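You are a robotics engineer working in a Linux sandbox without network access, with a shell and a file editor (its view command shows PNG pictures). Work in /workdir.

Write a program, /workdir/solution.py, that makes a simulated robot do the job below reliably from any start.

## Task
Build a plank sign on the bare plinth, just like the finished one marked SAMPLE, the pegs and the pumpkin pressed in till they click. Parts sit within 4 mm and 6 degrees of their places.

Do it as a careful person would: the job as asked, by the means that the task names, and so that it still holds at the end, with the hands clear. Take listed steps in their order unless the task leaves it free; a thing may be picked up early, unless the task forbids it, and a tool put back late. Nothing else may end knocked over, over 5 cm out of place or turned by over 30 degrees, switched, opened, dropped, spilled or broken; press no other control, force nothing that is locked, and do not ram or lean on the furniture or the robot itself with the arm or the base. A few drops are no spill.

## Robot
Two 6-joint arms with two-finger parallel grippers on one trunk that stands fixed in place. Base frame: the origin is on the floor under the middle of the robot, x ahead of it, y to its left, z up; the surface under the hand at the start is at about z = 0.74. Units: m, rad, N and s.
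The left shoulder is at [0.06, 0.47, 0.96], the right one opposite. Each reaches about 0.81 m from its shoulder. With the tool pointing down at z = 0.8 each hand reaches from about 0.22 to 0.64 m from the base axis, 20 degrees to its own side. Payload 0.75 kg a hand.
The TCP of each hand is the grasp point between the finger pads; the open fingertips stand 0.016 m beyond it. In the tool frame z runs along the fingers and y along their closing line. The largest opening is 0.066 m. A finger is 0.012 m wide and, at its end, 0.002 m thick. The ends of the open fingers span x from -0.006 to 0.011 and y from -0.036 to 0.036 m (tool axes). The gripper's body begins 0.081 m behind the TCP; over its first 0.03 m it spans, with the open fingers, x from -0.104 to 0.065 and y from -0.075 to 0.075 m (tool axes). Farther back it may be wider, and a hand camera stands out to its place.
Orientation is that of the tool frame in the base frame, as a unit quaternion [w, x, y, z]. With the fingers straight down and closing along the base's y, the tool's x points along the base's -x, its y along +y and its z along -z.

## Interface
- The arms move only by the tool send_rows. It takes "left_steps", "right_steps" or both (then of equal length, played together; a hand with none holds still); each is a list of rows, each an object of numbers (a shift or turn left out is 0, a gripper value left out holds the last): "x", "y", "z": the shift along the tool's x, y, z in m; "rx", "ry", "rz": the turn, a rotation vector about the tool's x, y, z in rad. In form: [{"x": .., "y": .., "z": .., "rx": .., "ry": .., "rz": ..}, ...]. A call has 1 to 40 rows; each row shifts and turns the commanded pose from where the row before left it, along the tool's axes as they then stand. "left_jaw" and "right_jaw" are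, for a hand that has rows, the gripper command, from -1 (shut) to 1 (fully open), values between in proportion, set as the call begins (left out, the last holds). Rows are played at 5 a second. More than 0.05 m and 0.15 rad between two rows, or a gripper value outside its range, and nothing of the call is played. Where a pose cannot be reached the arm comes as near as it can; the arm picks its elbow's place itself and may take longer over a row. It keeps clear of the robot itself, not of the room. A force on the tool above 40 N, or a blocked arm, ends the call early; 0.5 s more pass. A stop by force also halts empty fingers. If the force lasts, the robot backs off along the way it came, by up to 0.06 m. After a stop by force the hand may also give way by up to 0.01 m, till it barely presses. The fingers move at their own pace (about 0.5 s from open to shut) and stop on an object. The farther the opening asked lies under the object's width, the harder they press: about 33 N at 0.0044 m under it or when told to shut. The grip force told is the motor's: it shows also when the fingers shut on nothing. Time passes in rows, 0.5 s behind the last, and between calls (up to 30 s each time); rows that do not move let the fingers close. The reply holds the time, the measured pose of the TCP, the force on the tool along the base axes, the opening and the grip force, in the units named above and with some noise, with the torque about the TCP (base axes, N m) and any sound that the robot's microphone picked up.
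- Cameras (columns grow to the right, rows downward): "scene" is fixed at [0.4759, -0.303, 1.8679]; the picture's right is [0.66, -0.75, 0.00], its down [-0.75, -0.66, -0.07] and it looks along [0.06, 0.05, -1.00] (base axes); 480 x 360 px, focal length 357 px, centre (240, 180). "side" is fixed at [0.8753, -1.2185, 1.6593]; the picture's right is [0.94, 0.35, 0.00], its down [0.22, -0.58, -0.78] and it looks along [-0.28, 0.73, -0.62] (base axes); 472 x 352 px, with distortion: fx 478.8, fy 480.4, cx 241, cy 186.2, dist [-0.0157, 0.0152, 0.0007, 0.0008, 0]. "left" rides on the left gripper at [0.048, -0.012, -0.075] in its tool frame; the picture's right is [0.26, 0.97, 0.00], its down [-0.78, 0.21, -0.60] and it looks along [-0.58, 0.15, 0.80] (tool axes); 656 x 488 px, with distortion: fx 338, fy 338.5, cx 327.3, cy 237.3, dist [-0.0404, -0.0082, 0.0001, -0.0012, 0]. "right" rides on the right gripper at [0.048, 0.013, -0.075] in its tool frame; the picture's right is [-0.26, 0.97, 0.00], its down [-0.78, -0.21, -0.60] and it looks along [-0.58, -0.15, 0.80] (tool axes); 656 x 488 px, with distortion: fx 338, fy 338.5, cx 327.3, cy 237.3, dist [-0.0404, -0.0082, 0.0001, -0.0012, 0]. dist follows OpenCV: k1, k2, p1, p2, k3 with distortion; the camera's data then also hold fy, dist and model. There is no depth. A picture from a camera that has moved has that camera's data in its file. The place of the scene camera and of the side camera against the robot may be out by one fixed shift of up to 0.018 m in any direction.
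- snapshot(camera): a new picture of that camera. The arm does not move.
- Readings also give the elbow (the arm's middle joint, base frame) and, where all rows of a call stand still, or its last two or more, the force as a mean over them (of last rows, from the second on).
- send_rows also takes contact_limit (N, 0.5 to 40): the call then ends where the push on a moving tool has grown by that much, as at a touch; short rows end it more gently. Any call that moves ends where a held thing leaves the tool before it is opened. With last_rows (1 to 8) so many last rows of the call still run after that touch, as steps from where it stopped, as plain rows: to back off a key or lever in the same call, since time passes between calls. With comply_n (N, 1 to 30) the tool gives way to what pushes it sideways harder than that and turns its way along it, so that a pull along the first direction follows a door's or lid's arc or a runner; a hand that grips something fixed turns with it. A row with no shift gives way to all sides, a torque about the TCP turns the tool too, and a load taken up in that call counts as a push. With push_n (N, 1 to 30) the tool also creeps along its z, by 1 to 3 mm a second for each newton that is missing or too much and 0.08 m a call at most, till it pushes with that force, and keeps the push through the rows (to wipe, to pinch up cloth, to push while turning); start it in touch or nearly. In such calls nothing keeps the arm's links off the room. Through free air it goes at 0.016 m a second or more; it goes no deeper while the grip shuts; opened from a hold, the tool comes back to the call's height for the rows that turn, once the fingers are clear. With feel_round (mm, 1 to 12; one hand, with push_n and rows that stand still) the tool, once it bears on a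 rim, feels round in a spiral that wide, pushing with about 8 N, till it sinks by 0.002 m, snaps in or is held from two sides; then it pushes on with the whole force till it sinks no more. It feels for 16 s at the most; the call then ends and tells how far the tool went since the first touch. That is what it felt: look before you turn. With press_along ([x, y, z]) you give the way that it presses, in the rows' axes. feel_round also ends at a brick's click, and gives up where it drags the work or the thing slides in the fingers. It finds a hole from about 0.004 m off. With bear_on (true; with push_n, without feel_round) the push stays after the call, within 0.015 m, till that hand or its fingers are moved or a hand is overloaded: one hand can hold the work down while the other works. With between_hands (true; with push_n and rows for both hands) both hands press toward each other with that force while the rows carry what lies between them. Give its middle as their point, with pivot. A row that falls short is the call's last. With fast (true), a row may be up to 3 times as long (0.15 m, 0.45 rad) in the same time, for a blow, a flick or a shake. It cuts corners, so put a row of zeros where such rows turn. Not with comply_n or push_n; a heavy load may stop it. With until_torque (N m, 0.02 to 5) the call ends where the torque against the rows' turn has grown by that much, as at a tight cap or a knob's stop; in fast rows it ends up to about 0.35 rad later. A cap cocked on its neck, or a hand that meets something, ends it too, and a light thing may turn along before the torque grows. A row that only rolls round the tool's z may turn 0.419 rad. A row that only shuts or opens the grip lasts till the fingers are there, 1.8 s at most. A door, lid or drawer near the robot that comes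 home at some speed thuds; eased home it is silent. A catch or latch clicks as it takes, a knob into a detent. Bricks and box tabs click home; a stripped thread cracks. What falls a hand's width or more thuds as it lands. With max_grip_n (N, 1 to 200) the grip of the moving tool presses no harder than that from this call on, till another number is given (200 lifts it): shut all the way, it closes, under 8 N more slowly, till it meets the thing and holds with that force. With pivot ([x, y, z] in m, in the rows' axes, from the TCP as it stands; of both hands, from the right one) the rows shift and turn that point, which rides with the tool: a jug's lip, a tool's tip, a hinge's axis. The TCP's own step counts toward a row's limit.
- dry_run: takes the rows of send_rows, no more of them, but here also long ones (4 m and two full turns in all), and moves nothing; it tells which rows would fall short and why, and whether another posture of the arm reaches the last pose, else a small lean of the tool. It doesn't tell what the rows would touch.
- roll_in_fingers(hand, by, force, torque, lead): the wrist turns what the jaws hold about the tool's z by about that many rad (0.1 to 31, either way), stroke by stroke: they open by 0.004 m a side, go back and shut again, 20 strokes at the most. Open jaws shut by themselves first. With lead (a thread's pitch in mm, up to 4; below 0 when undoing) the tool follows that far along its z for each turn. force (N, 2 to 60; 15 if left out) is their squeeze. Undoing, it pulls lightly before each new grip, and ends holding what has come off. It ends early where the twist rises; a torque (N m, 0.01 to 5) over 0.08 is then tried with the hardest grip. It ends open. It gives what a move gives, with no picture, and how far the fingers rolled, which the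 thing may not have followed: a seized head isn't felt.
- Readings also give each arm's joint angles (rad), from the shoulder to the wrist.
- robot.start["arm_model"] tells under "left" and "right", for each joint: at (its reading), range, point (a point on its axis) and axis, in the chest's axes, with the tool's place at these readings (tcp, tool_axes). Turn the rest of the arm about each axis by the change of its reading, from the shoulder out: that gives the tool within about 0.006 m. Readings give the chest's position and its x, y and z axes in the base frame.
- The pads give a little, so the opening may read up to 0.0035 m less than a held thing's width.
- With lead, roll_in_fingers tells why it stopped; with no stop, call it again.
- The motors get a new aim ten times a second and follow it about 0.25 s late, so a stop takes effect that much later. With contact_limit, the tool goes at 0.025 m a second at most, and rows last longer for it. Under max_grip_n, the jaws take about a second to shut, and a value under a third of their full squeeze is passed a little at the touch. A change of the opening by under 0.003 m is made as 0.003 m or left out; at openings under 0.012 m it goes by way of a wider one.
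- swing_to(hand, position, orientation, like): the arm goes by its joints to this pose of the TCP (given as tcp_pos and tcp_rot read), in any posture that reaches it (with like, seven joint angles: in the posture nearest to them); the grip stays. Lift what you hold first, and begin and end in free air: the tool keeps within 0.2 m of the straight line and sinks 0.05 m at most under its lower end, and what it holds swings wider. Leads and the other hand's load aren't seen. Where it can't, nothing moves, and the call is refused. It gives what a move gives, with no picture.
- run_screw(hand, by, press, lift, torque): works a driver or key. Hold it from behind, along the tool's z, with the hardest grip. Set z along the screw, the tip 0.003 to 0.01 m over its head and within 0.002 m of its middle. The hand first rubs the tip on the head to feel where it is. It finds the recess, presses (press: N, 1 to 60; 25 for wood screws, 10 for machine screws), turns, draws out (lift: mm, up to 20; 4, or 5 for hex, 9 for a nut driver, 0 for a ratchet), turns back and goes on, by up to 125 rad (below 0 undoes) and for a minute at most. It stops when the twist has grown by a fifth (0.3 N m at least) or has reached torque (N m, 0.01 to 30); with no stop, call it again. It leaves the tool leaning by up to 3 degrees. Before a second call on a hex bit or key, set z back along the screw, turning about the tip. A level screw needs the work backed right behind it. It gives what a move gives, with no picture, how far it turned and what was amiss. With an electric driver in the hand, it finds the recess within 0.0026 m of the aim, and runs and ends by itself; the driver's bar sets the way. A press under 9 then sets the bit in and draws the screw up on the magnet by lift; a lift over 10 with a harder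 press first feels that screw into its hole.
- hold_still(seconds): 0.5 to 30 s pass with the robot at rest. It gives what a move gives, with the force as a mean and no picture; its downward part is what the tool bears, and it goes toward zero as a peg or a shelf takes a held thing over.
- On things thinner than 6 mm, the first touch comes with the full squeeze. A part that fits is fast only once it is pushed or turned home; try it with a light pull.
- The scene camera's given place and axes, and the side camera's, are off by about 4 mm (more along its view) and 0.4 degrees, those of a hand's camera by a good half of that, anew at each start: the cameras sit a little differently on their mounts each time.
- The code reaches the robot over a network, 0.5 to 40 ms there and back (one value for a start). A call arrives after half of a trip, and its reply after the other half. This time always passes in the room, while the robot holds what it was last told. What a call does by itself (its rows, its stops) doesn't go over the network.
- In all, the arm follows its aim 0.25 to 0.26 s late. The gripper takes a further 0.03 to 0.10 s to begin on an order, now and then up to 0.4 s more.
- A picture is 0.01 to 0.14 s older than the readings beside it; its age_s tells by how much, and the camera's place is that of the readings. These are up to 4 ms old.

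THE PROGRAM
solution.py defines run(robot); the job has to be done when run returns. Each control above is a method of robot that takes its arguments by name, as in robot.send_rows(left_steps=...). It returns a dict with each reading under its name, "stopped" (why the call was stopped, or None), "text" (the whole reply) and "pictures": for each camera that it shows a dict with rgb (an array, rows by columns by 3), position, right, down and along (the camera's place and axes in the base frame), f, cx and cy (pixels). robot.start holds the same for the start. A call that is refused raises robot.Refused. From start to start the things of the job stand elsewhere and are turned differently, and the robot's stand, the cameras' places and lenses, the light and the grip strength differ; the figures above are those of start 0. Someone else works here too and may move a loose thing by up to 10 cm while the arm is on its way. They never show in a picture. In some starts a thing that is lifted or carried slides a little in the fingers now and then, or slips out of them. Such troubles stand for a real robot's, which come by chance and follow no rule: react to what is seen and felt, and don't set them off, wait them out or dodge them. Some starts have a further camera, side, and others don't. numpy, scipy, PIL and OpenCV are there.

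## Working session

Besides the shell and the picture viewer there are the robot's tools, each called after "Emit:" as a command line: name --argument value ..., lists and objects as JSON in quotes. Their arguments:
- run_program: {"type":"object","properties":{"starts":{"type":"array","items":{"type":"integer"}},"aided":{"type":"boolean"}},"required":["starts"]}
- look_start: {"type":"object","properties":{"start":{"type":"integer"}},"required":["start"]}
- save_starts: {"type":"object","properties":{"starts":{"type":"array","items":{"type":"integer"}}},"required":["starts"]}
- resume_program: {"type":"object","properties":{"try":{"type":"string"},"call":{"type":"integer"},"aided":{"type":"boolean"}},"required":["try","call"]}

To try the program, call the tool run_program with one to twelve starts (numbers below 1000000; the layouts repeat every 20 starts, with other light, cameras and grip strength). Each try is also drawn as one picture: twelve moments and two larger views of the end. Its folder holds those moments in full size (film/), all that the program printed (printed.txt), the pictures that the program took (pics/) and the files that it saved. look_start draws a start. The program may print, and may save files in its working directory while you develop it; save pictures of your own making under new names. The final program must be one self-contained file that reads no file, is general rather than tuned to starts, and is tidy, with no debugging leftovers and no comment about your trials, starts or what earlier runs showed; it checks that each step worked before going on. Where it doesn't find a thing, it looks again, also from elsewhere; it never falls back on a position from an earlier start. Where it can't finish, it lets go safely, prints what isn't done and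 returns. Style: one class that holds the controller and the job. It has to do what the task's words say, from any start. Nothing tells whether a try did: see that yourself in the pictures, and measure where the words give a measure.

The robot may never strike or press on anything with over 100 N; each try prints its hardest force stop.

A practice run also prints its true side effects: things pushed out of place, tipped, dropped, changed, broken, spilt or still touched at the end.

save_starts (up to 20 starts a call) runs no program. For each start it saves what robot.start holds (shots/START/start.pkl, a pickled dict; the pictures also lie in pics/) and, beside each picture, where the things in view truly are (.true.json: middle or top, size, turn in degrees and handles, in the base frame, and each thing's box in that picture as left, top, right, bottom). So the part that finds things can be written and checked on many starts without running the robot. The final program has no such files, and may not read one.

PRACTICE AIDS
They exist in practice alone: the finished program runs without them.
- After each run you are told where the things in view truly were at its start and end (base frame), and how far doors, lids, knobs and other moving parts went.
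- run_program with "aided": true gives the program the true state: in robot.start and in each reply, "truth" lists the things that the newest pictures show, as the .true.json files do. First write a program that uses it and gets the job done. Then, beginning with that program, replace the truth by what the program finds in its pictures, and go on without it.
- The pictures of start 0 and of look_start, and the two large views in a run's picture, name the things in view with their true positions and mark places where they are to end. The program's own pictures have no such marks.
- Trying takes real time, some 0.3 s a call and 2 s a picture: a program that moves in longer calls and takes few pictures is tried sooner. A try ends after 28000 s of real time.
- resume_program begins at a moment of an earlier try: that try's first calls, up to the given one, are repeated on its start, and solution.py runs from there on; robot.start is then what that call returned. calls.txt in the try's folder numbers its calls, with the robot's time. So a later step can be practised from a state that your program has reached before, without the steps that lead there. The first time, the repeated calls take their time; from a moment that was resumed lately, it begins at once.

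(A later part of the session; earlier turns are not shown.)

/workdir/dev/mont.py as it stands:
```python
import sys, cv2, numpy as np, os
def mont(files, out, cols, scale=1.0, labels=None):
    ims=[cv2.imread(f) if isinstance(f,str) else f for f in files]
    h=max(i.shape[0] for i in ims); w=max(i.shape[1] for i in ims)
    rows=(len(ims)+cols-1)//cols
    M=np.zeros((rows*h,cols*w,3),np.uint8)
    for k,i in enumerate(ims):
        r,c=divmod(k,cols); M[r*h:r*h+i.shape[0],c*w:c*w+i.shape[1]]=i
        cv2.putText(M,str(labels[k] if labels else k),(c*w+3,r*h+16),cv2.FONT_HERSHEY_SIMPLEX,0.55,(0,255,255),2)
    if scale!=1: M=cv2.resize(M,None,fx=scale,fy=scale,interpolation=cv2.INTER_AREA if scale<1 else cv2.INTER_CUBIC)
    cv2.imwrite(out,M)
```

```bash
cd /workdir; cat dev/lg.sh; dev/lg.sh 037_start41 120 232 | cut -c1-190
```

```text
#!/bin/bash
# lg.sh RUN from to : compact log between two call numbers
awk -v a=${2:-0} -v b=${3:-9999} '{ if (match($0, /(@| )[0-9]+ /)) { t=substr($0,RSTART+1,RLENGTH-2); if ($1!="true" && $1!="hold" && $1!="est") n=t+0 } if (n>=a && n<=b) print }' /workdir/runs/$1*/log.txt | grep -v "  see.*bad: \[\]" | sed 's/  */ /g;s/ F \[.*w / w /;s/\[ /[/g;s/\. / /g;s/\.\]/]/g'
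 settle 121 tries 1 left 1.3
 settle 122 tries 1 left 1.7
 shut 123 w 25.3 grip 29.000
 watch 127 in hand [1.5 -0.6 2.1] mm [-0.4 0.1 0.3] deg scatter [0.3]
 settle 129 tries 2 left 0.8
 guide 130 f 0 miss [0.1 1.8 3 ] rot [0.2 -0.1 0.1] w 25.3
 guide 131 f 3.500 miss [-0.6 -1.9 -2.6] rot [-0.6 0.1 0 ] w 25.3
 guide 132 f 3.500 miss [-1.1 -1.5 -4.2] rot [-0.4 0.2 0.1] w 25.3
 guide 134 f 2 miss [0.1 0.1 2.9] rot [0.1 -0 0.1] w 25.3
 guide 135 f 0 miss [0.5 0.4 3.5] rot [0.2 -0 0.1] w 25.3
> release post plinth @135 t=414
 est post True [-0 0.1 0.6] mm [-0 -0.1 0 ] deg
 true grooved post [-100 22 106] -1 0
> mount rail @138 t=418
> pick @138 t=418
 hold left cost 0.4 at [0 0 0] z [0.26 0 -0.97] y [0 -1 0] skew 0
 settle 144 tries 1 left 0.9
 settle 145 tries 1 left 1.0
 shut 146 w 31.2 grip 29.100
 STOP 147 stopped in row 6 (left hand): the held thing left the tool; the commanded pose is now the measured one
!! 147 the left arm was stopped: stopped in row 6 (left hand): the held thing left the tool; the commanded pose is now the measured one @ mount>mount>fetch>pick>steer>follow>send
> recover left @147 t=443
!! 148 the rail is not where it should be @ lose
> recover right @149 t=445
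> mount rail @149 t=445
> search rail @151 t=448
> find rail @151 t=448
< find (True, array([0.454, 0.507, 0.748]), 180) cpu 0.9
> pick @156 t=458
 hold left cost 0.4 at [0 0 0] z [0.26 0 -0.97] y [0 -1 0] skew 0
 settle 161 tries 1 left 1.6
 settle 162 tries 1 left 1.0
 shut 163 w 31.0 grip 28.700
 watch 168 in hand [2.3 0.1 0.4] mm [0.1 0 -0.2] deg scatter [0.8, 0.6]
 settle 172 tries 4 left 0.5
 guide 174 f 0 miss [0.1 0.2 1.7] rot [-0 -0.1 -0.2] w 31.0
 guide 175 f 1 miss [0.4 -0.1 0.7] rot [-0.2 -0.1 0.3] w 31.0
> release rail plinth @175 t=506
 est rail True [0.5 0.8 0.2] mm [-0 -0.3 0.1] deg
 true sign cap rail [0 21 215] -180 0
> mount peg @178 t=509
> pick @178 t=509
 hold right cost 0.7 at [0 0 0] z [-0.34 0 -0.94] y [0 1 0] skew 2
 settle 184 tries 1 left 1.5
 settle 185 tries 1 left 0.8
 shut 186 w 29.5 grip 28.400
 watch 194 in hand [-0.2 -0.1 1.4] mm [-1.2 0.2 0.1] deg scatter [0.3, 0.3]
 settle 196 tries 2 left 1.7
 guide 197 f 0 miss [-0.4 0.5 -3.4] rot [-0.2 -0 0.3] w 29.5
 guide 198 f 0 miss [-0.1 0.6 1.8] rot [0.1 0 -0 ] w 29.5
 settle 200 tries 1 left 1.2
 guide 201 f 0 miss [-0 0.8 5.2] rot [0.3 -0.2 0.1] w 29.5
 guide 203 f 0 miss [0.5 1.5 4.8] rot [0.6 -0.5 0.2] w 29.5
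 guide 205 f 0 miss [0.3 2.4 4.4] rot [0.5 -0.4 0.2] w 29.5
 guide 207 f 0 miss [0.9 1.5 4.6] rot [0.4 -0.6 0.3] w 29.5
 guide 209 f 0 miss [0.7 2.1 4.5] rot [0.5 -0.6 0.1] w 29.5
 guide 211 f 0 miss [0.8 2 4 ] rot [0.4 -0.5 0 ] w 29.5
 guide 213 f 0 miss [0.8 2 3.9] rot [0.4 -0.5 0.1] w 29.5
 guide 215 f 0 miss [-0.1 2.2 3.8] rot [0.4 -0.5 0.2] w 29.5
 guide 217 f 0 miss [0.2 2.8 3.8] rot [0.7 -0.2 0.2] w 29.5
 guide 219 f 0 miss [0.2 2.1 3.7] rot [0.5 -0.3 0 ] w 29.5
 guide 221 f 0 miss [0.6 2.9 3.7] rot [0.5 -0.6 0.1] w 29.5
 guide 223 f 0 miss [0.5 2.9 3.8] rot [0.4 -0.4 -0 ] w 29.5
 guide 225 f 0 miss [-0.3 2.9 3.5] rot [0.5 -0.5 0.1] w 29.5
 guide 227 f 0 miss [0.3 3.2 3.6] rot [0.5 -0.5 -0 ] w 29.5
!! 228 the peg doesn't find its hole @ mount>mount>seat_knob>tap_in
> recover left @228 t=619
> recover right @228 t=619
> mount peg @229 t=623
```

View /workdir/runs/037_start41/film.png

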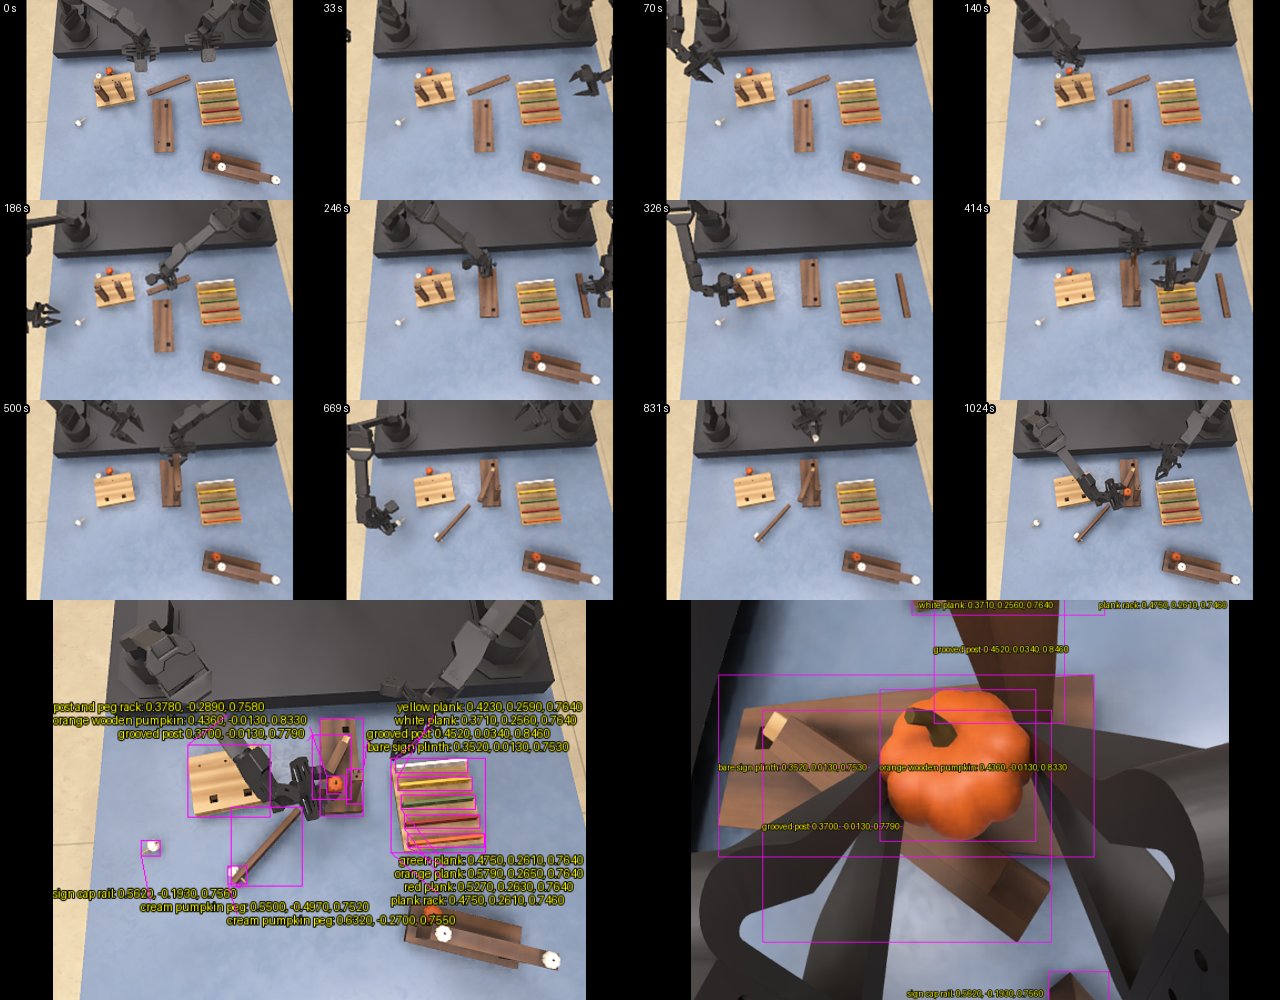

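```bash
cd /workdir; ls runs/037_start41/v19* runs/037_start41/v2[012]* | xargs -n1 basename | tr '\n' ' '; cat dev/m.py dev/z.py; python dev/m.py 037_start41 2 0.9 194 199 202 228
```

```text
v192_left.jpg v194_left.jpg v199_left.jpg v202_left.jpg v204_left.jpg v206_left.jpg v208_left.jpg v210_left.jpg v212_left.jpg v214_left.jpg v216_left.jpg v218_left.jpg v220_left.jpg v222_left.jpg v224_left.jpg v226_left.jpg v228_left.jpg import sys,glob
from mont import mont
run=glob.glob(f'/workdir/runs/{sys.argv[1]}*')[0]; cols=int(sys.argv[2]); sc=float(sys.argv[3])
fs=[]
for a in sys.argv[4:]:
    if '-' in a:
        lo,hi=map(int,a.split('-')); fs+=[f for f in sorted(glob.glob(run+'/v*.jpg')) if lo<=int(f.split('/')[-1][1:].split('_')[0])<=hi]
    else: fs+=sorted(glob.glob(run+'/v%03d*.jpg'%int(a)))
mont(fs,'/workdir/dev/a.png',cols,sc,[f.split('/')[-1][:-4] for f in fs])
"z.py RUN size scale cols calls.. : zoomed crops (centre given as call:x:y) of raw pictures"
import sys,glob,cv2,numpy as np
run=glob.glob(f'/workdir/runs/{sys.argv[1]}*')[0]; S=int(sys.argv[2]); sc=float(sys.argv[3]); cols=int(sys.argv[4]); ims=[]; c=(328,200)
for a in sys.argv[5:]:
    a=[int(x) for x in a.split(':')]; c=a[1:] or c
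    im=cv2.imread(glob.glob(run+'/v%03d*.jpg'%a[0])[0]); im=cv2.resize(cv2.getRectSubPix(im,(S,S),tuple(map(float,c))),None,fx=sc,fy=sc,interpolation=cv2.INTER_CUBIC)
    cv2.putText(im,str(a[0]),(3,14),0,.5,(255,255,255)); ims.append(im)
ims+=[0*ims[0]]*(-len(ims)%cols)
cv2.imwrite('/workdir/dev/a.png',np.vstack([np.hstack(ims[i:i+cols]) for i in range(0,len(ims),cols)]))
```

View /workdir/dev/a.png

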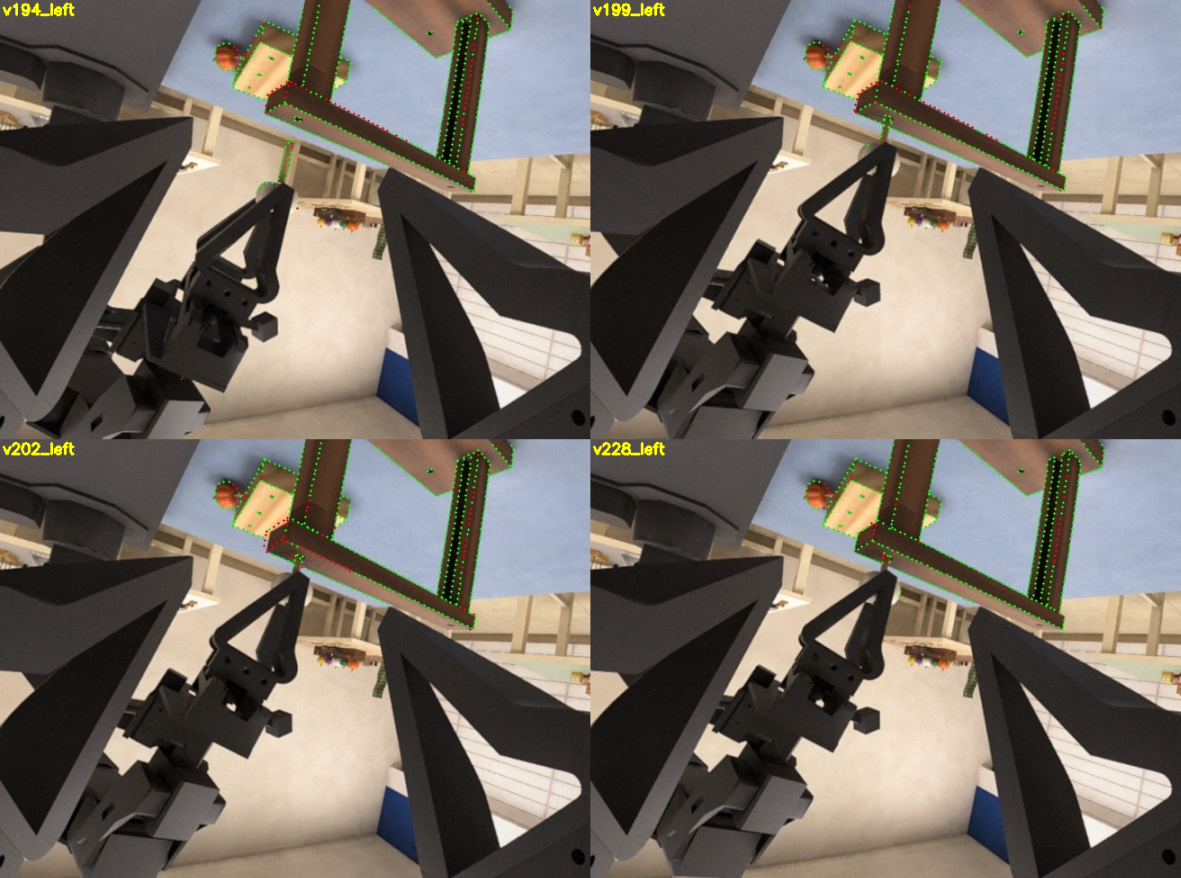

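```bash
cd /workdir; head -3 runs/037_start41/calls.txt; sed -n 194,203p runs/037_start41/calls.txt | cut -c1-220; ls runs/037_start41/pics | grep png | awk 'NR>60 && NR<110' | tr '\n' ' '; python dev/z.py 037_start41 140 2.8 3 194:340:130 199 202 204 214 228
```

```text
1 4.4 s send_rows
2 8.9 s send_rows
3 9.7 s swing_to
194 562.7 s snapshot
195 565.5 s send_rows
196 567.9 s send_rows
197 570.6 s send_rows
198 572.0 s send_rows
199 572.0 s snapshot
200 574.6 s send_rows
201 577.4 s send_rows
202 577.4 s snapshot
203 580.4 s send_rows
260_left.png 262_left.png 274_right.png 286_right.png 296_left.png 299_left.png 301_left.png 303_left.png 305_left.png 311_left.png 313_left.png 315_left.png 316_left.png 327_right.png 338_left.png 340_left.png 342_left.png 343_left.png 354_right.png 368_right.png 370_right.png 372_right.png 375_right.png 377_right.png 387_left.png 389_left.png 392_left.png 396_left.png 398_left.png 400_left.png 402_left.png 404_left.png 406_left.png 408_left.png 410_left.png 412_left.png 414_left.png 416_left.png 418_left.png 420_left.png 422_left.png 
```

View /workdir/dev/a.png

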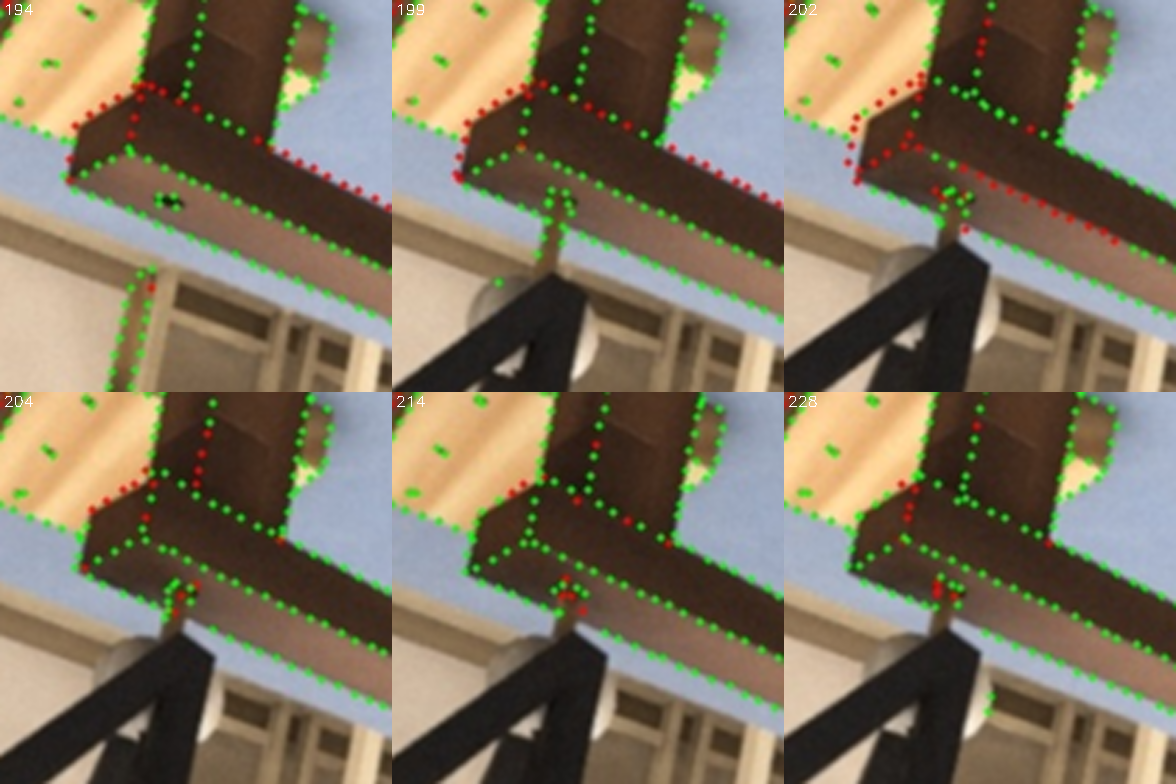

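```bash
cd /workdir; for r in 035_start24 035_start26; do echo == $r; awk '/> mount (peg|pumpkin)/{p=1} /> mount (post|plank|rail)/{p=0} p' runs/$r/log.txt | grep -v "  see.*bad: \[\]\|settle\|^> \(pick\|rec\|find\|search\)\|^< " | sed 's/  */ /g;s/\[ /[/g;s/\. / /g;s/\.\]/]/g' | cut -c1-150 | head -48; done
```

```text
== 035_start24
> mount pumpkin @142 t=447
 hold right cost 2.4 at [0 0 0] z [0.94 0 -0.34] y [0 1 0] skew 16
 see 145 right d 0.5mm 0.0deg ok: 3 bad: ['pumpkin']
 shut 152 w 41.7 grip 33.000
 watch 161 in hand [-2.6 0.1 -0.2] mm [2.2 -0.5 0.6] deg scatter [0.3]
 guide 164 f 0 miss [-0.2 -0.3 -0.5] rot [0 0.1 0.1] F [0 0 -1] lead [0 -2 1 -1 -1 3] w 41.7
 guide 165 f 2.500 miss [0.9 -1 -2 ] rot [-0 -0.2 0.1] F [0 0 -2] lead [0 3 0 -1 -2 3] w 41.7
 guide 166 f 2.500 miss [-0.4 0.5 0.6] rot [0.1 0.1 0 ] F [-1 1 2] lead [0 6 3 -4 -5 1] w 41.7
 guide 168 f 0 miss [0.5 -0.7 0.7] rot [0.1 0.1 0 ] F [-4 -2 0] lead [0 3 -4 -1 0 4] w 41.7
 guide 169 f 2.500 miss [1 -1 -3.9] rot [-0.2 -0.2 0.2] F [2 3 -3] lead [1 -4 4 0 -5 2] w 41.7
 guide 170 f 2.500 miss [0.1 0.4 -0.8] rot [0.1 0.1 -0.2] F [-2 -1 1] lead [1 5 -2 -8 -1 7] w 41.7
 guide 172 f 2 miss [-0.1 0.6 0.9] rot [0.3 0.2 0.1] F [-2 -1 2] lead [1 7 2 -2 -3 4] w 41.7
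 guide 173 f 8 miss [0.3 0.3 0.4] rot [0.2 0.3 -0.1] F [-1 0 9] lead [2 20 2 -14 -13 8] w 41.7
 guide 174 f 12 miss [0.1 0.3 -0 ] rot [0.2 0.2 -0.1] F [3 3 11] lead [1 30 5 -18 -17 6] w 41.4
 HEARD 175 snap
 guide 175 f 16 miss [-0.2 0.4 -0.8] rot [0.2 0.2 -0.2] F [-1 2 15] lead [0 37 7 -27 -22 9] w 41.4
 guide 176 f 3 miss [-0.2 0.3 0.2] rot [0.2 0.2 -0.1] F [2 2 1] lead [0 8 1 -7 -4 5] w 41.4
> release pumpkin plinth @176 t=543
 est pumpkin True [-0.3 0.4 -0.8] mm [0 -0 0] deg
 true orange wooden pumpkin [85 -26 37] 53 0
> mount peg @368 t=946
 hold right cost 2.2 at [0 0 0] z [-0.98 0 0.17] y [0 1 0] skew 1
 shut 376 w 28.5 grip 33.000
 see 383 left d 0.7mm 0.1deg ok: 10 bad: ['plank']
 watch 385 in hand [-0.1 -0 -0 ] mm [0.4 -1 0.1] deg scatter [0.3]
 guide 387 f 0 miss [0.2 -0.1 -0.7] rot [-0.3 0.1 -0 ] F [-3 -2 -2] lead [0 -3 -2 -3 -4 -1] w 28.2
 guide 388 f 2.500 miss [0.4 -0.1 -4.5] rot [-0.5 -0.5 -0.1] F [1 0 -1] lead [0 -1 1 -2 0 -1] w 28.2
 guide 390 f 2 miss [0.2 1.8 13.9] rot [0.9 1.8 -0.1] F [0 -1 10] lead [0 24 10 -12 -18 -6] w 28.2
 guide 391 f 0 miss [0.2 0.1 -1.9] rot [-0.2 -0.1 -0 ] F [-2 -1 -3] lead [0 -5 -1 -1 -2 2] w 28.2
!! 391 the peg doesn't go down its hole @ mount>mount>seat_knob
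> mount peg @391 t=1002
 watch 395 in hand [-0.3 0 0.7] mm [-0 0.1 0.5] deg scatter [0.2]
 guide 397 f 0 miss [0.1 -0.2 0.7] rot [-0 0.1 0.3] F [-2 0 0] lead [1 0 3 4 -4 -4] w 28.2
 guide 398 f 2.500 miss [0.4 -0.2 -4.3] rot [-0.4 -0.4 0 ] F [0 -1 -1] lead [1 -2 1 -2 -3 2] w 28.2
 guide 400 f 2 miss [0.4 2.6 18.2] rot [1.5 2.3 -0.3] F [2 0 13] lead [1 32 11 -16 -21 -3] w 28.2
 guide 401 f 0 miss [-0.1 -0.2 -1.9] rot [-0.1 0 -0.1] F [-1 0 -2] lead [-1 -5 -3 -5 -3 6] w 28.2
!! 401 the peg doesn't go down its hole @ mount>mount>seat_knob
> mount peg @401 t=1028
 guide 404 f 1 miss [0.1 -0.6 -0.3] rot [-0.1 -0.1 0.1] F [0 0 0] lead [0 2 1 0 -2 0] w 28.2
> release peg @404 t=1041
 hold right cost 1.4 at [0 0 0] z [-0.94 0 -0.34] y [0 1 0] skew 0
 shut 414 w 27.6 grip 32.300
 see 419 left d 0.6mm 0.1deg ok: 11 bad: ['plank']
 watch 421 in hand [2.9 -0.1 1.5] mm [0.4 -3.2 0.2] deg scatter [0.3]
 guide 423 f 0 miss [0.4 0.3 -0.1] rot [-0 -0.1 0.1] F [0 0 -1] lead [2 -1 2 5 -2 -3] w 27.6
 guide 424 f 2.500 miss [1.1 1.1 -4.2] rot [-0.1 -0.6 -0.1] F [6 3 -1] lead [2 0 3 0 3 1] w 27.6
 guide 426 f 2 miss [-1.6 2.2 17.8] rot [1.4 1.9 -0.3] F [-1 0 12] lead [0 32 11 -19 -11 0] w 27.3
 guide 427 f 0 miss [0.4 -0.3 -0.2] rot [0.1 -0.1 0.1] F [2 2 -1] lead [0 1 -1 4 0 0] w 27.3
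== 035_start26
> mount pumpkin @79 t=261
> park pumpkin @79 t=261
 hold right cost 3.0 at [0 0 0] z [-0.89 0.19 0.42] y [0.02 0.93 -0.37] skew 0
 shut 86 w 42.3 grip 32.900
 guide 91 f 1 miss [0.5 -0.4 -0.3] rot [0 -0.1 0.3] F [6 2 -3] lead [0 -1 7 0 -5 2] w 42.3
> release pumpkin @91 t=300
 hold right cost 1.5 at [0 0 0] z [-0.5 0 -0.87] y [0 1 0] skew 0
 see 96 right d 0.1mm 0.0deg ok: 4 bad: ['pumpkin']
! pick Trouble('the pumpkin has shifted')
!! 98 the pumpkin has shifted @ mount>mount>fetch>pick>take_hold>take_hold
> mount pumpkin @98 t=318
 hold right cost 1.5 at [0 0 0] z [-0.5 0 -0.87] y [0 1 0] skew 1
 shut 105 w 42.6 grip 33.100
 watch 113 in hand [-0.1 0 1 ] mm [1 2.6 0.2] deg scatter [0.6]
 guide 116 f 0 miss [1.5 -0.9 2.6] rot [-0 -0.2 -0.3] F [-4 -9 -1] lead [0 0 7 2 -2 -8] w 42.3
 guide 117 f 2.500 miss [2.2 -1 2.5] rot [-0 -0.5 -0.1] F [7 12 4] lead [1 10 8 -7 5 2] w 42.3
 guide 119 f 0 miss [-0.2 -0.3 -0.4] rot [0.1 0 -0.2] F [-6 -11 -2] lead [1 0 -1 0 1 -4] w 42.0
 guide 120 f 2.500 miss [-0.1 -0 -0.5] rot [-0.1 0 -0.2] F [-8 -15 0] lead [-1 10 0 1 5 -5] w 42.0
 guide 122 f 0 miss [0.4 1.3 -0.3] rot [0.1 -0 0 ] F [0 0 -1] lead [-2 0 -1 -2 1 0] w 42.0
 guide 123 f 2.500 miss [-0.9 1.6 -3.1] rot [0.2 0.2 0.1] F [-7 -14 -1] lead [-1 8 -4 -2 5 0] w 41.8
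 guide 124 f 2.500 miss [0.8 0.5 1 ] rot [0 -0.2 -0.1] F [-1 -1 1] lead [-1 11 3 -1 2 -3] w 41.8
 guide 126 f 0 miss [0.3 -0.3 -2.8] rot [0 -0 -0.3] F [10 20 -2] lead [0 -6 1 0 5 -6] w 41.8
 guide 127 f 2.500 miss [-1.8 0.8 -2.9] rot [0.2 0.4 -0.1] F [-8 -18 -1] lead [0 7 -1 -1 0 -1] w 41.8
 guide 128 f 2.500 miss [0.8 0.6 -0 ] rot [0.2 -0.2 -0 ] F [-7 -14 0] lead [0 8 5 -4 2 0] w 41.8
 guide 130 f 2 miss [1.9 -0.1 3.1] rot [-0.2 -0.8 0 ] F [-1 0 3] lead [0 17 -8 -2 16 1] w 41.8
 guide 131 f 8 miss [1.2 0 3 ] rot [0 -0.4 -0.3] F [-9 -18 6] lead [0 34 11 -3 4 -6] w 41.8
 guide 132 f 12 miss [1.5 0.1 2.6] rot [-0.2 -0.9 -0.1] F [0 2 12] lead [0 59 -10 -4 30 0] w 41.8
 guide 133 f 16 miss [1.2 -1 1.3] rot [-0 -0.4 -0.3] F [-6 -13 14] lead [2 61 19 -3 12 -4] w 41.8
 guide 134 f 20 miss [1.5 -1 0.5] rot [-0.1 -0.5 -0.1] F [0 0 22] lead [1 75 22 -3 18 -1] w 41.8
 guide 135 f 25 miss [1.1 -0.9 -0.8] rot [-0.1 -0.4 -0.1] F [-5 -12 24] lead [1 91 30 -2 19 -2] w 41.8
 guide 136 f 3 miss [0.7 -0.7 0.3] rot [-0.1 -0.4 -0.3] F [3 5 2] lead [1 14 -3 0 11 -4] w 41.8
> release pumpkin plinth @136 t=411
!! 138 the pumpkin didn't click @ mount>mount>seat_knob
> mount pumpkin @138 t=415
 hold left cost 0.2 at [0 0 0] z [0 0 -1] y [0 1 0] skew 0
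 shut 145 w 37.7 grip 33.100
 watch 155 in hand [0 0 0] mm [0 0 0] deg scatter [5.2]
!! 155 the pumpkin can't be made out in the hand @ mount>mount>seat_knob>watch>watch
> mount pumpkin @155 t=459
 watch 161 in hand [5.1 -0 4.9] mm [0.1 -0.2 -0 ] deg scatter [3.6]
 guide 163 f 0 miss [0.6 -0.6 -1.6] rot [-0 -0.2 -0.1] F [3 -1 -2] lead [-1 -4 1 -3 2 0] w 37.7
 guide 164 f 2.500 miss [2.8 1.5 -4 ] rot [0.3 -0.4 0.1] F [1 0 -1] lead [-1 1 -5 1 4 -1] w 37.7
 guide 165 f 2.500 miss [0.9 1.1 -2.8] rot [0.1 -0.2 -0.1] F [0 -2 -1] lead [1 1 0 -1 3 0] w 37.7
 guide 167 f 2 miss [-1.5 -1.7 4.9] rot [-0.5 0.4 0.1] F [-2 2 5] lead [0 16 3 -4 0 4] w 37.7
 guide 168 f 8 miss [-1.1 -1.9 4.6] rot [-0.5 0.4 0.1] F [-3 7 11] lead [0 31 6 -4 1 4] w 37.4
 guide 169 f 12 miss [-1 -2 4.5] rot [-0.5 0.4 0.1] F [1 -1 19] lead [-1 41 9 -4 1 3] w 37.4
 guide 170 f 16 miss [-0.7 -2.3 4.6] rot [-0.4 0.4 0.1] F [-2 4 23] lead [-2 51 13 -2 0 0] w 37.4
 guide 171 f 20 miss [-0.6 -2.3 4.6] rot [-0.4 0.4 0.1] F [0 2 28] lead [-2 61 15 -2 0 0] w 37.4
```

```bash
cd /workdir; sed -n '/^  guide 197/,/^!! 236/p' runs/037_start41/log.txt | grep -v "see.*bad: \[\]" | sed 's/  */ /g;s/\[ /[/g;s/\. / /g;s/\.\]/]/g' | cut -c1-150;  sed -n '/^> mount peg/,/^!! 204/p' runs/037_start49/log.txt | grep -v "see.*bad: \[\]" | sed 's/  */ /g;s/\[ /[/g;s/\. / /g;s/\.\]/]/g' | cut -c1-150 | head -40
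```

```text
 guide 197 f 0 miss [-0.4 0.5 -3.4] rot [-0.2 -0 0.3] F [1 1 -1] lead [-1 -3 -5 1 6 2] w 29.5
 guide 198 f 0 miss [-0.1 0.6 1.8] rot [0.1 0 -0 ] F [-1 -5 -1] lead [0 -2 9 -1 -6 1] w 29.5
 settle 200 tries 1 left 1.2
 guide 201 f 0 miss [-0 0.8 5.2] rot [0.3 -0.2 0.1] F [2 6 6] lead [-1 2 13 1 -9 3] w 29.5
 guide 203 f 0 miss [0.5 1.5 4.8] rot [0.6 -0.5 0.2] F [1 5 4] lead [-2 4 6 6 2 0] w 29.5
 guide 205 f 0 miss [0.3 2.4 4.4] rot [0.5 -0.4 0.2] F [3 18 11] lead [-2 -1 14 5 -3 3] w 29.5
 guide 207 f 0 miss [0.9 1.5 4.6] rot [0.4 -0.6 0.3] F [-2 -9 -1] lead [-2 2 9 7 -1 4] w 29.5
 guide 209 f 0 miss [0.7 2.1 4.5] rot [0.5 -0.6 0.1] F [-2 -4 0] lead [-2 0 12 8 -2 0] w 29.5
 guide 211 f 0 miss [0.8 2 4 ] rot [0.4 -0.5 0 ] F [4 12 10] lead [-2 -2 14 7 -4 0] w 29.5
 guide 213 f 0 miss [0.8 2 3.9] rot [0.4 -0.5 0.1] F [-1 -3 1] lead [-2 -2 14 7 -4 0] w 29.5
 guide 215 f 0 miss [-0.1 2.2 3.8] rot [0.4 -0.5 0.2] F [1 5 5] lead [-4 -1 12 7 -3 0] w 29.5
 guide 217 f 0 miss [0.2 2.8 3.8] rot [0.7 -0.2 0.2] F [0 0 1] lead [-1 0 11 1 2 1] w 29.5
 guide 219 f 0 miss [0.2 2.1 3.7] rot [0.5 -0.3 0 ] F [1 6 4] lead [-1 0 10 2 0 -1] w 29.5
 guide 221 f 0 miss [0.6 2.9 3.7] rot [0.5 -0.6 0.1] F [2 12 6] lead [-3 -2 13 8 0 -1] w 29.5
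 guide 223 f 0 miss [0.5 2.9 3.8] rot [0.4 -0.4 -0 ] F [2 4 4] lead [-2 -5 19 5 -6 -1] w 29.5
 guide 225 f 0 miss [-0.3 2.9 3.5] rot [0.5 -0.5 0.1] F [1 1 2] lead [-4 -2 13 6 -1 -3] w 29.5
 guide 227 f 0 miss [0.3 3.2 3.6] rot [0.5 -0.5 -0 ] F [0 3 4] lead [-3 -4 17 6 -3 -3] w 29.5
!! 228 the peg doesn't find its hole @ mount>mount>seat_knob>tap_in
> recover left @228 t=619
> recover right @228 t=619
> mount peg @229 t=623
 settle 233 tries 2 left 0.8
 guide 234 f 1 miss [0.4 -0 0.3] rot [-0.2 -0.1 -0.1] F [0 0 -3] lead [-1 5 0 -3 3 1] w 29.3
> release peg @234 t=643
!! 236 the peg can't be set in the way it is held @ mount>mount
> mount peg @131 t=380
> pick @131 t=380
 hold right cost 0.6 at [0 0 0] z [-0.34 0 -0.94] y [0 1 0] skew 1
 settle 137 tries 1 left 2.3
 settle 138 tries 1 left 1.3
 shut 139 w 28.6 grip 32.500
 watch 145 in hand [-0.1 -0.1 0.4] mm [0.2 0.5 0.1] deg scatter [0.4, 0.4]
 settle 147 tries 2 left 1.6
 guide 148 f 0 miss [0.2 -0 0 ] rot [-0.1 -0.1 -0 ] F [-1 -1 -2] lead [0 -1 1 3 -1 0] w 28.6
 guide 149 f 0 miss [0.4 -1 -3.1] rot [-0.4 0 0.2] F [1 5 0] lead [1 0 -10 0 4 2] w 28.6
 settle 151 tries 1 left 1.1
 guide 152 f 0 miss [0.3 -0.2 2.8] rot [0.4 -0.4 -0.1] F [2 10 5] lead [-2 7 -4 7 4 -4] w 28.6
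 guide 153 f 0 miss [1.5 1.2 7.5] rot [1 -0.8 0.1] F [0 1 5] lead [-2 12 1 12 6 -2] w 28.6
 guide 155 f 0 miss [-0.2 0.1 2.5] rot [0.2 -0 0.2] F [3 10 5] lead [0 4 1 0 -1 3] w 28.6
 guide 156 f 0 miss [0.5 0.4 6.8] rot [0.8 -0.7 0.2] F [-1 -2 3] lead [-3 13 -3 10 5 -1] w 28.6
 guide 158 f 0 miss [-0.3 0.8 2.9] rot [0.3 -0.2 0.3] F [3 14 8] lead [-2 3 3 3 0 3] w 28.6
 guide 159 f 0 miss [0.1 0.4 7 ] rot [1 -0.6 0 ] F [-1 -1 4] lead [-3 14 -4 8 6 -5] w 28.6
 guide 161 f 0 miss [-0.4 0.8 2.6] rot [0.4 -0.3 0.1] F [3 14 7] lead [-2 3 2 4 2 -2] w 28.6
 guide 162 f 0 miss [-0.1 1.3 7.5] rot [0.8 -0.8 0.2] F [2 8 8] lead [-5 9 5 12 1 -2] w 28.6
 guide 164 f 0 miss [0 0.5 2.4] rot [0.4 -0.3 0.2] F [3 10 5] lead [-1 5 -2 4 5 1] w 28.6
 guide 165 f 0 miss [0.1 0.1 6.7] rot [0.9 -0.9 0 ] F [0 5 5] lead [-5 15 -8 15 8 -8] w 28.6
 guide 167 f 0 miss [0.2 0.4 2.5] rot [0.4 -0.4 0.1] F [-3 -7 -2] lead [-2 5 -3 7 5 -2] w 28.6
 guide 168 f 0 miss [-0 0.1 6.7] rot [0.9 -0.8 0.1] F [-1 -4 3] lead [-5 15 -7 13 8 -7] w 28.6
 guide 170 f 0 miss [-0.2 0.8 2.7] rot [0.5 -0.4 0.1] F [3 14 8] lead [-3 5 -2 6 6 -4] w 28.6
 guide 171 f 0 miss [-0.1 -0.3 7.2] rot [0.9 -0.7 -0 ] F [-4 -14 -2] lead [-4 16 -8 11 7 -7] w 28.6
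 guide 173 f 0 miss [-0.4 -0.2 2.6] rot [0.5 -0.3 0.1] F [2 10 4] lead [-2 9 -9 5 8 -3] w 28.6
 guide 174 f 0 miss [-0.2 0.2 6.9] rot [0.9 -0.9 0.1] F [0 -1 3] lead [-6 15 -7 14 8 -8] w 28.6
 guide 176 f 0 miss [-0.2 1 2.9] rot [0.6 -0.5 -0.2] F [6 16 8] lead [-4 4 0 9 4 -10] w 28.6
 guide 177 f 0 miss [0.1 1.3 7.2] rot [1 -1 -0.1] F [0 2 4] lead [-6 10 1 17 5 -11] w 28.6
 guide 179 f 0 miss [-1 -0.5 2.8] rot [0.3 -0.3 -0.1] F [-1 -6 -2] lead [-4 7 -5 6 1 -7] w 28.6
 guide 180 f 0 miss [-0.1 0.1 7.1] rot [0.8 -0.9 -0.1] F [0 -4 1] lead [-6 13 -3 16 2 -10] w 28.6
 guide 182 f 0 miss [-0.3 0.4 2.7] rot [0.4 -0.4 -0.3] F [3 6 4] lead [-3 4 0 8 1 -9] w 28.6
 guide 183 f 0 miss [0 0.3 7.3] rot [0.7 -1 -0.1] F [-1 -4 3] lead [-6 11 2 16 -1 -9] w 28.6
 guide 185 f 0 miss [-1 0.6 2.8] rot [0.4 -0.7 -0.1] F [2 9 5] lead [-7 4 -1 13 1 -10] w 28.6
 guide 186 f 0 miss [-0.8 0.9 7.5] rot [0.9 -1 0.1] F [0 -1 4] lead [-8 12 0 16 3 -9] w 28.6
 guide 188 f 0 miss [-1.1 0.6 2.7] rot [0.3 -0.8 -0.1] F [3 7 3] lead [-7 3 0 14 0 -10] w 28.6
 guide 189 f 0 miss [-0.8 1.8 7.7] rot [0.9 -1 -0 ] F [-1 -1 3] lead [-8 8 6 17 0 -10] w 28.6
 guide 191 f 0 miss [-1.4 -0.8 3.3] rot [0.1 -0.5 -0.5] F [-4 -13 -5] lead [-6 4 3 9 -9 -12] w 28.6
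!! 192 the peg doesn't find its hole @ mount>mount>seat_knob>tap_in
> recover left @192 t=500
```

```bash
cd /workdir; grep -n "find_groove\|> mount post\|> mount rail" -A3 runs/037_start49/log.txt | grep -v "^--" | cut -c1-100 | head -30; ls runs/037_start49/v0[23]* | xargs -n1 basename | tr '\n' ' '; python dev/m.py 037_start49 3 0.6 24-34
```

```text
25:> find_groove post @27 t=90
26-  see 29 right d 0.6mm 0.0deg ok: 4 bad: []
27:> find_groove post @29 t=97
28-  see 31 right d 0.2mm 0.1deg ok: 5 bad: []
29-  see 31 scene d 12.5mm 0.2deg ok: 11 bad: []
30-> search pumpkin @31 t=103
54:> mount post @61 t=210
55-> pick @61 t=210
56-  hold right cost 1.1 at [  0.   0. 125.] z [-0.97  0.   -0.26] y [0. 1. 0.] skew 0
57-  see 63 right d 0.8mm 0.1deg ok: 4 bad: []
73:> mount post @82 t=259
74-> pick @82 t=259
75-  hold right cost 0.9 at [  0.   0. 125.] z [ 0.    0.26 -0.97] y [-1.  0.  0.] skew 0
76-  see 85 right d 0.4mm 0.1deg ok: 3 bad: []
96:> mount rail @108 t=328
97-> pick @108 t=328
98-  hold right cost 0.8 at [0. 0. 0.] z [ 0.5   0.   -0.87] y [ 0. -1.  0.] skew 0
99-  see 111 right d 0.4mm 0.1deg ok: 3 bad: []
v021_right.jpg v023_right.jpg v025_right.jpg v027_right.jpg v029_right.jpg v031_right.jpg v031_scene.jpg v033_right.jpg v035_right.jpg v037_right.jpg 
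```

View /workdir/dev/a.png

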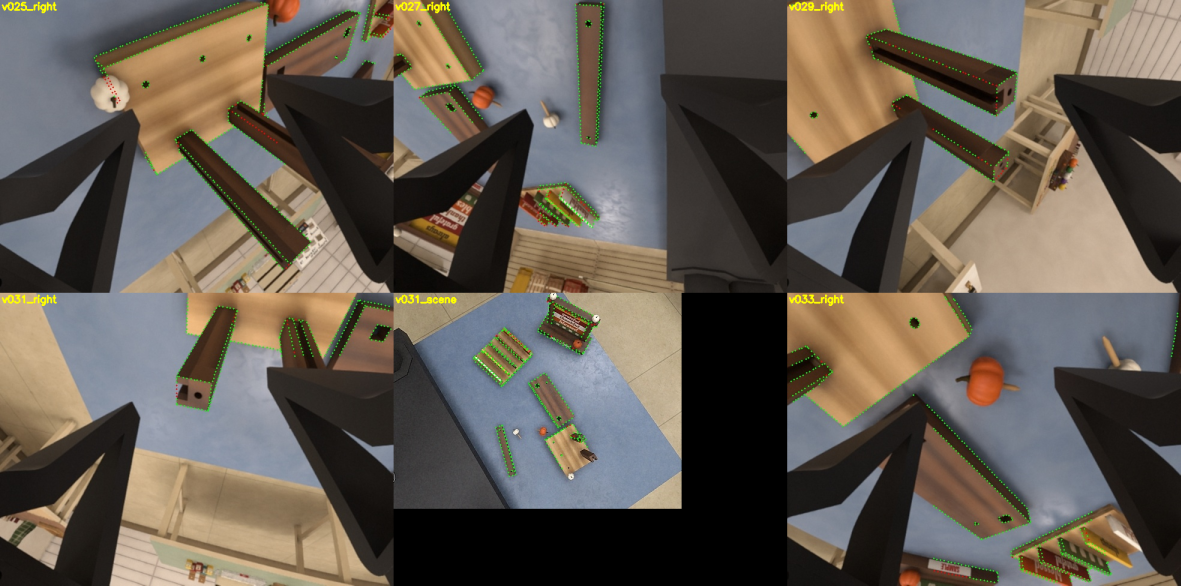

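```bash
cd /workdir; ls runs/037_start49/pics | grep png | head -24 | tr '\n' ' '; python - <<'EOF'
import cv2,glob,numpy as np
r='/workdir/runs/037_start49/'
def crop(n,c,S=70,sc=8):
    im=cv2.imread(glob.glob(r+'v%03d*right.jpg'%n)[0]); 
    # find raw picture
    best=min(glob.glob(r+'pics/*right.png'),key=lambda f:np.abs(cv2.imread(f).astype(int)-im).mean())
    im=cv2.imread(best); print(n,best)
    o=cv2.resize(cv2.getRectSubPix(im,(S,S),c),None,fx=sc,fy=sc,interpolation=cv2.INTER_CUBIC)
    return np.uint8(255*(o/255.)**.6)
cv2.imwrite('/workdir/dev/a.png',np.hstack([crop(31,(322.,165.)),crop(33,(545.,105.))]))
EOF
```

```text
000_left.png 000_right.png 000_scene.png 000_side.png 006_scene.png 009_left.png 012_left.png 015_left.png 019_left.png 022_left.png 024_left.png 029_right.png 032_right.png 035_right.png 038_right.png 041_right.png 044_right.png 046_right.png 049_right.png 052_right.png 056_right.png 059_right.png 062_right.png 065_right.png 31 /workdir/runs/037_start49/pics/044_right.png
33 /workdir/runs/037_start49/pics/046_right.png
```

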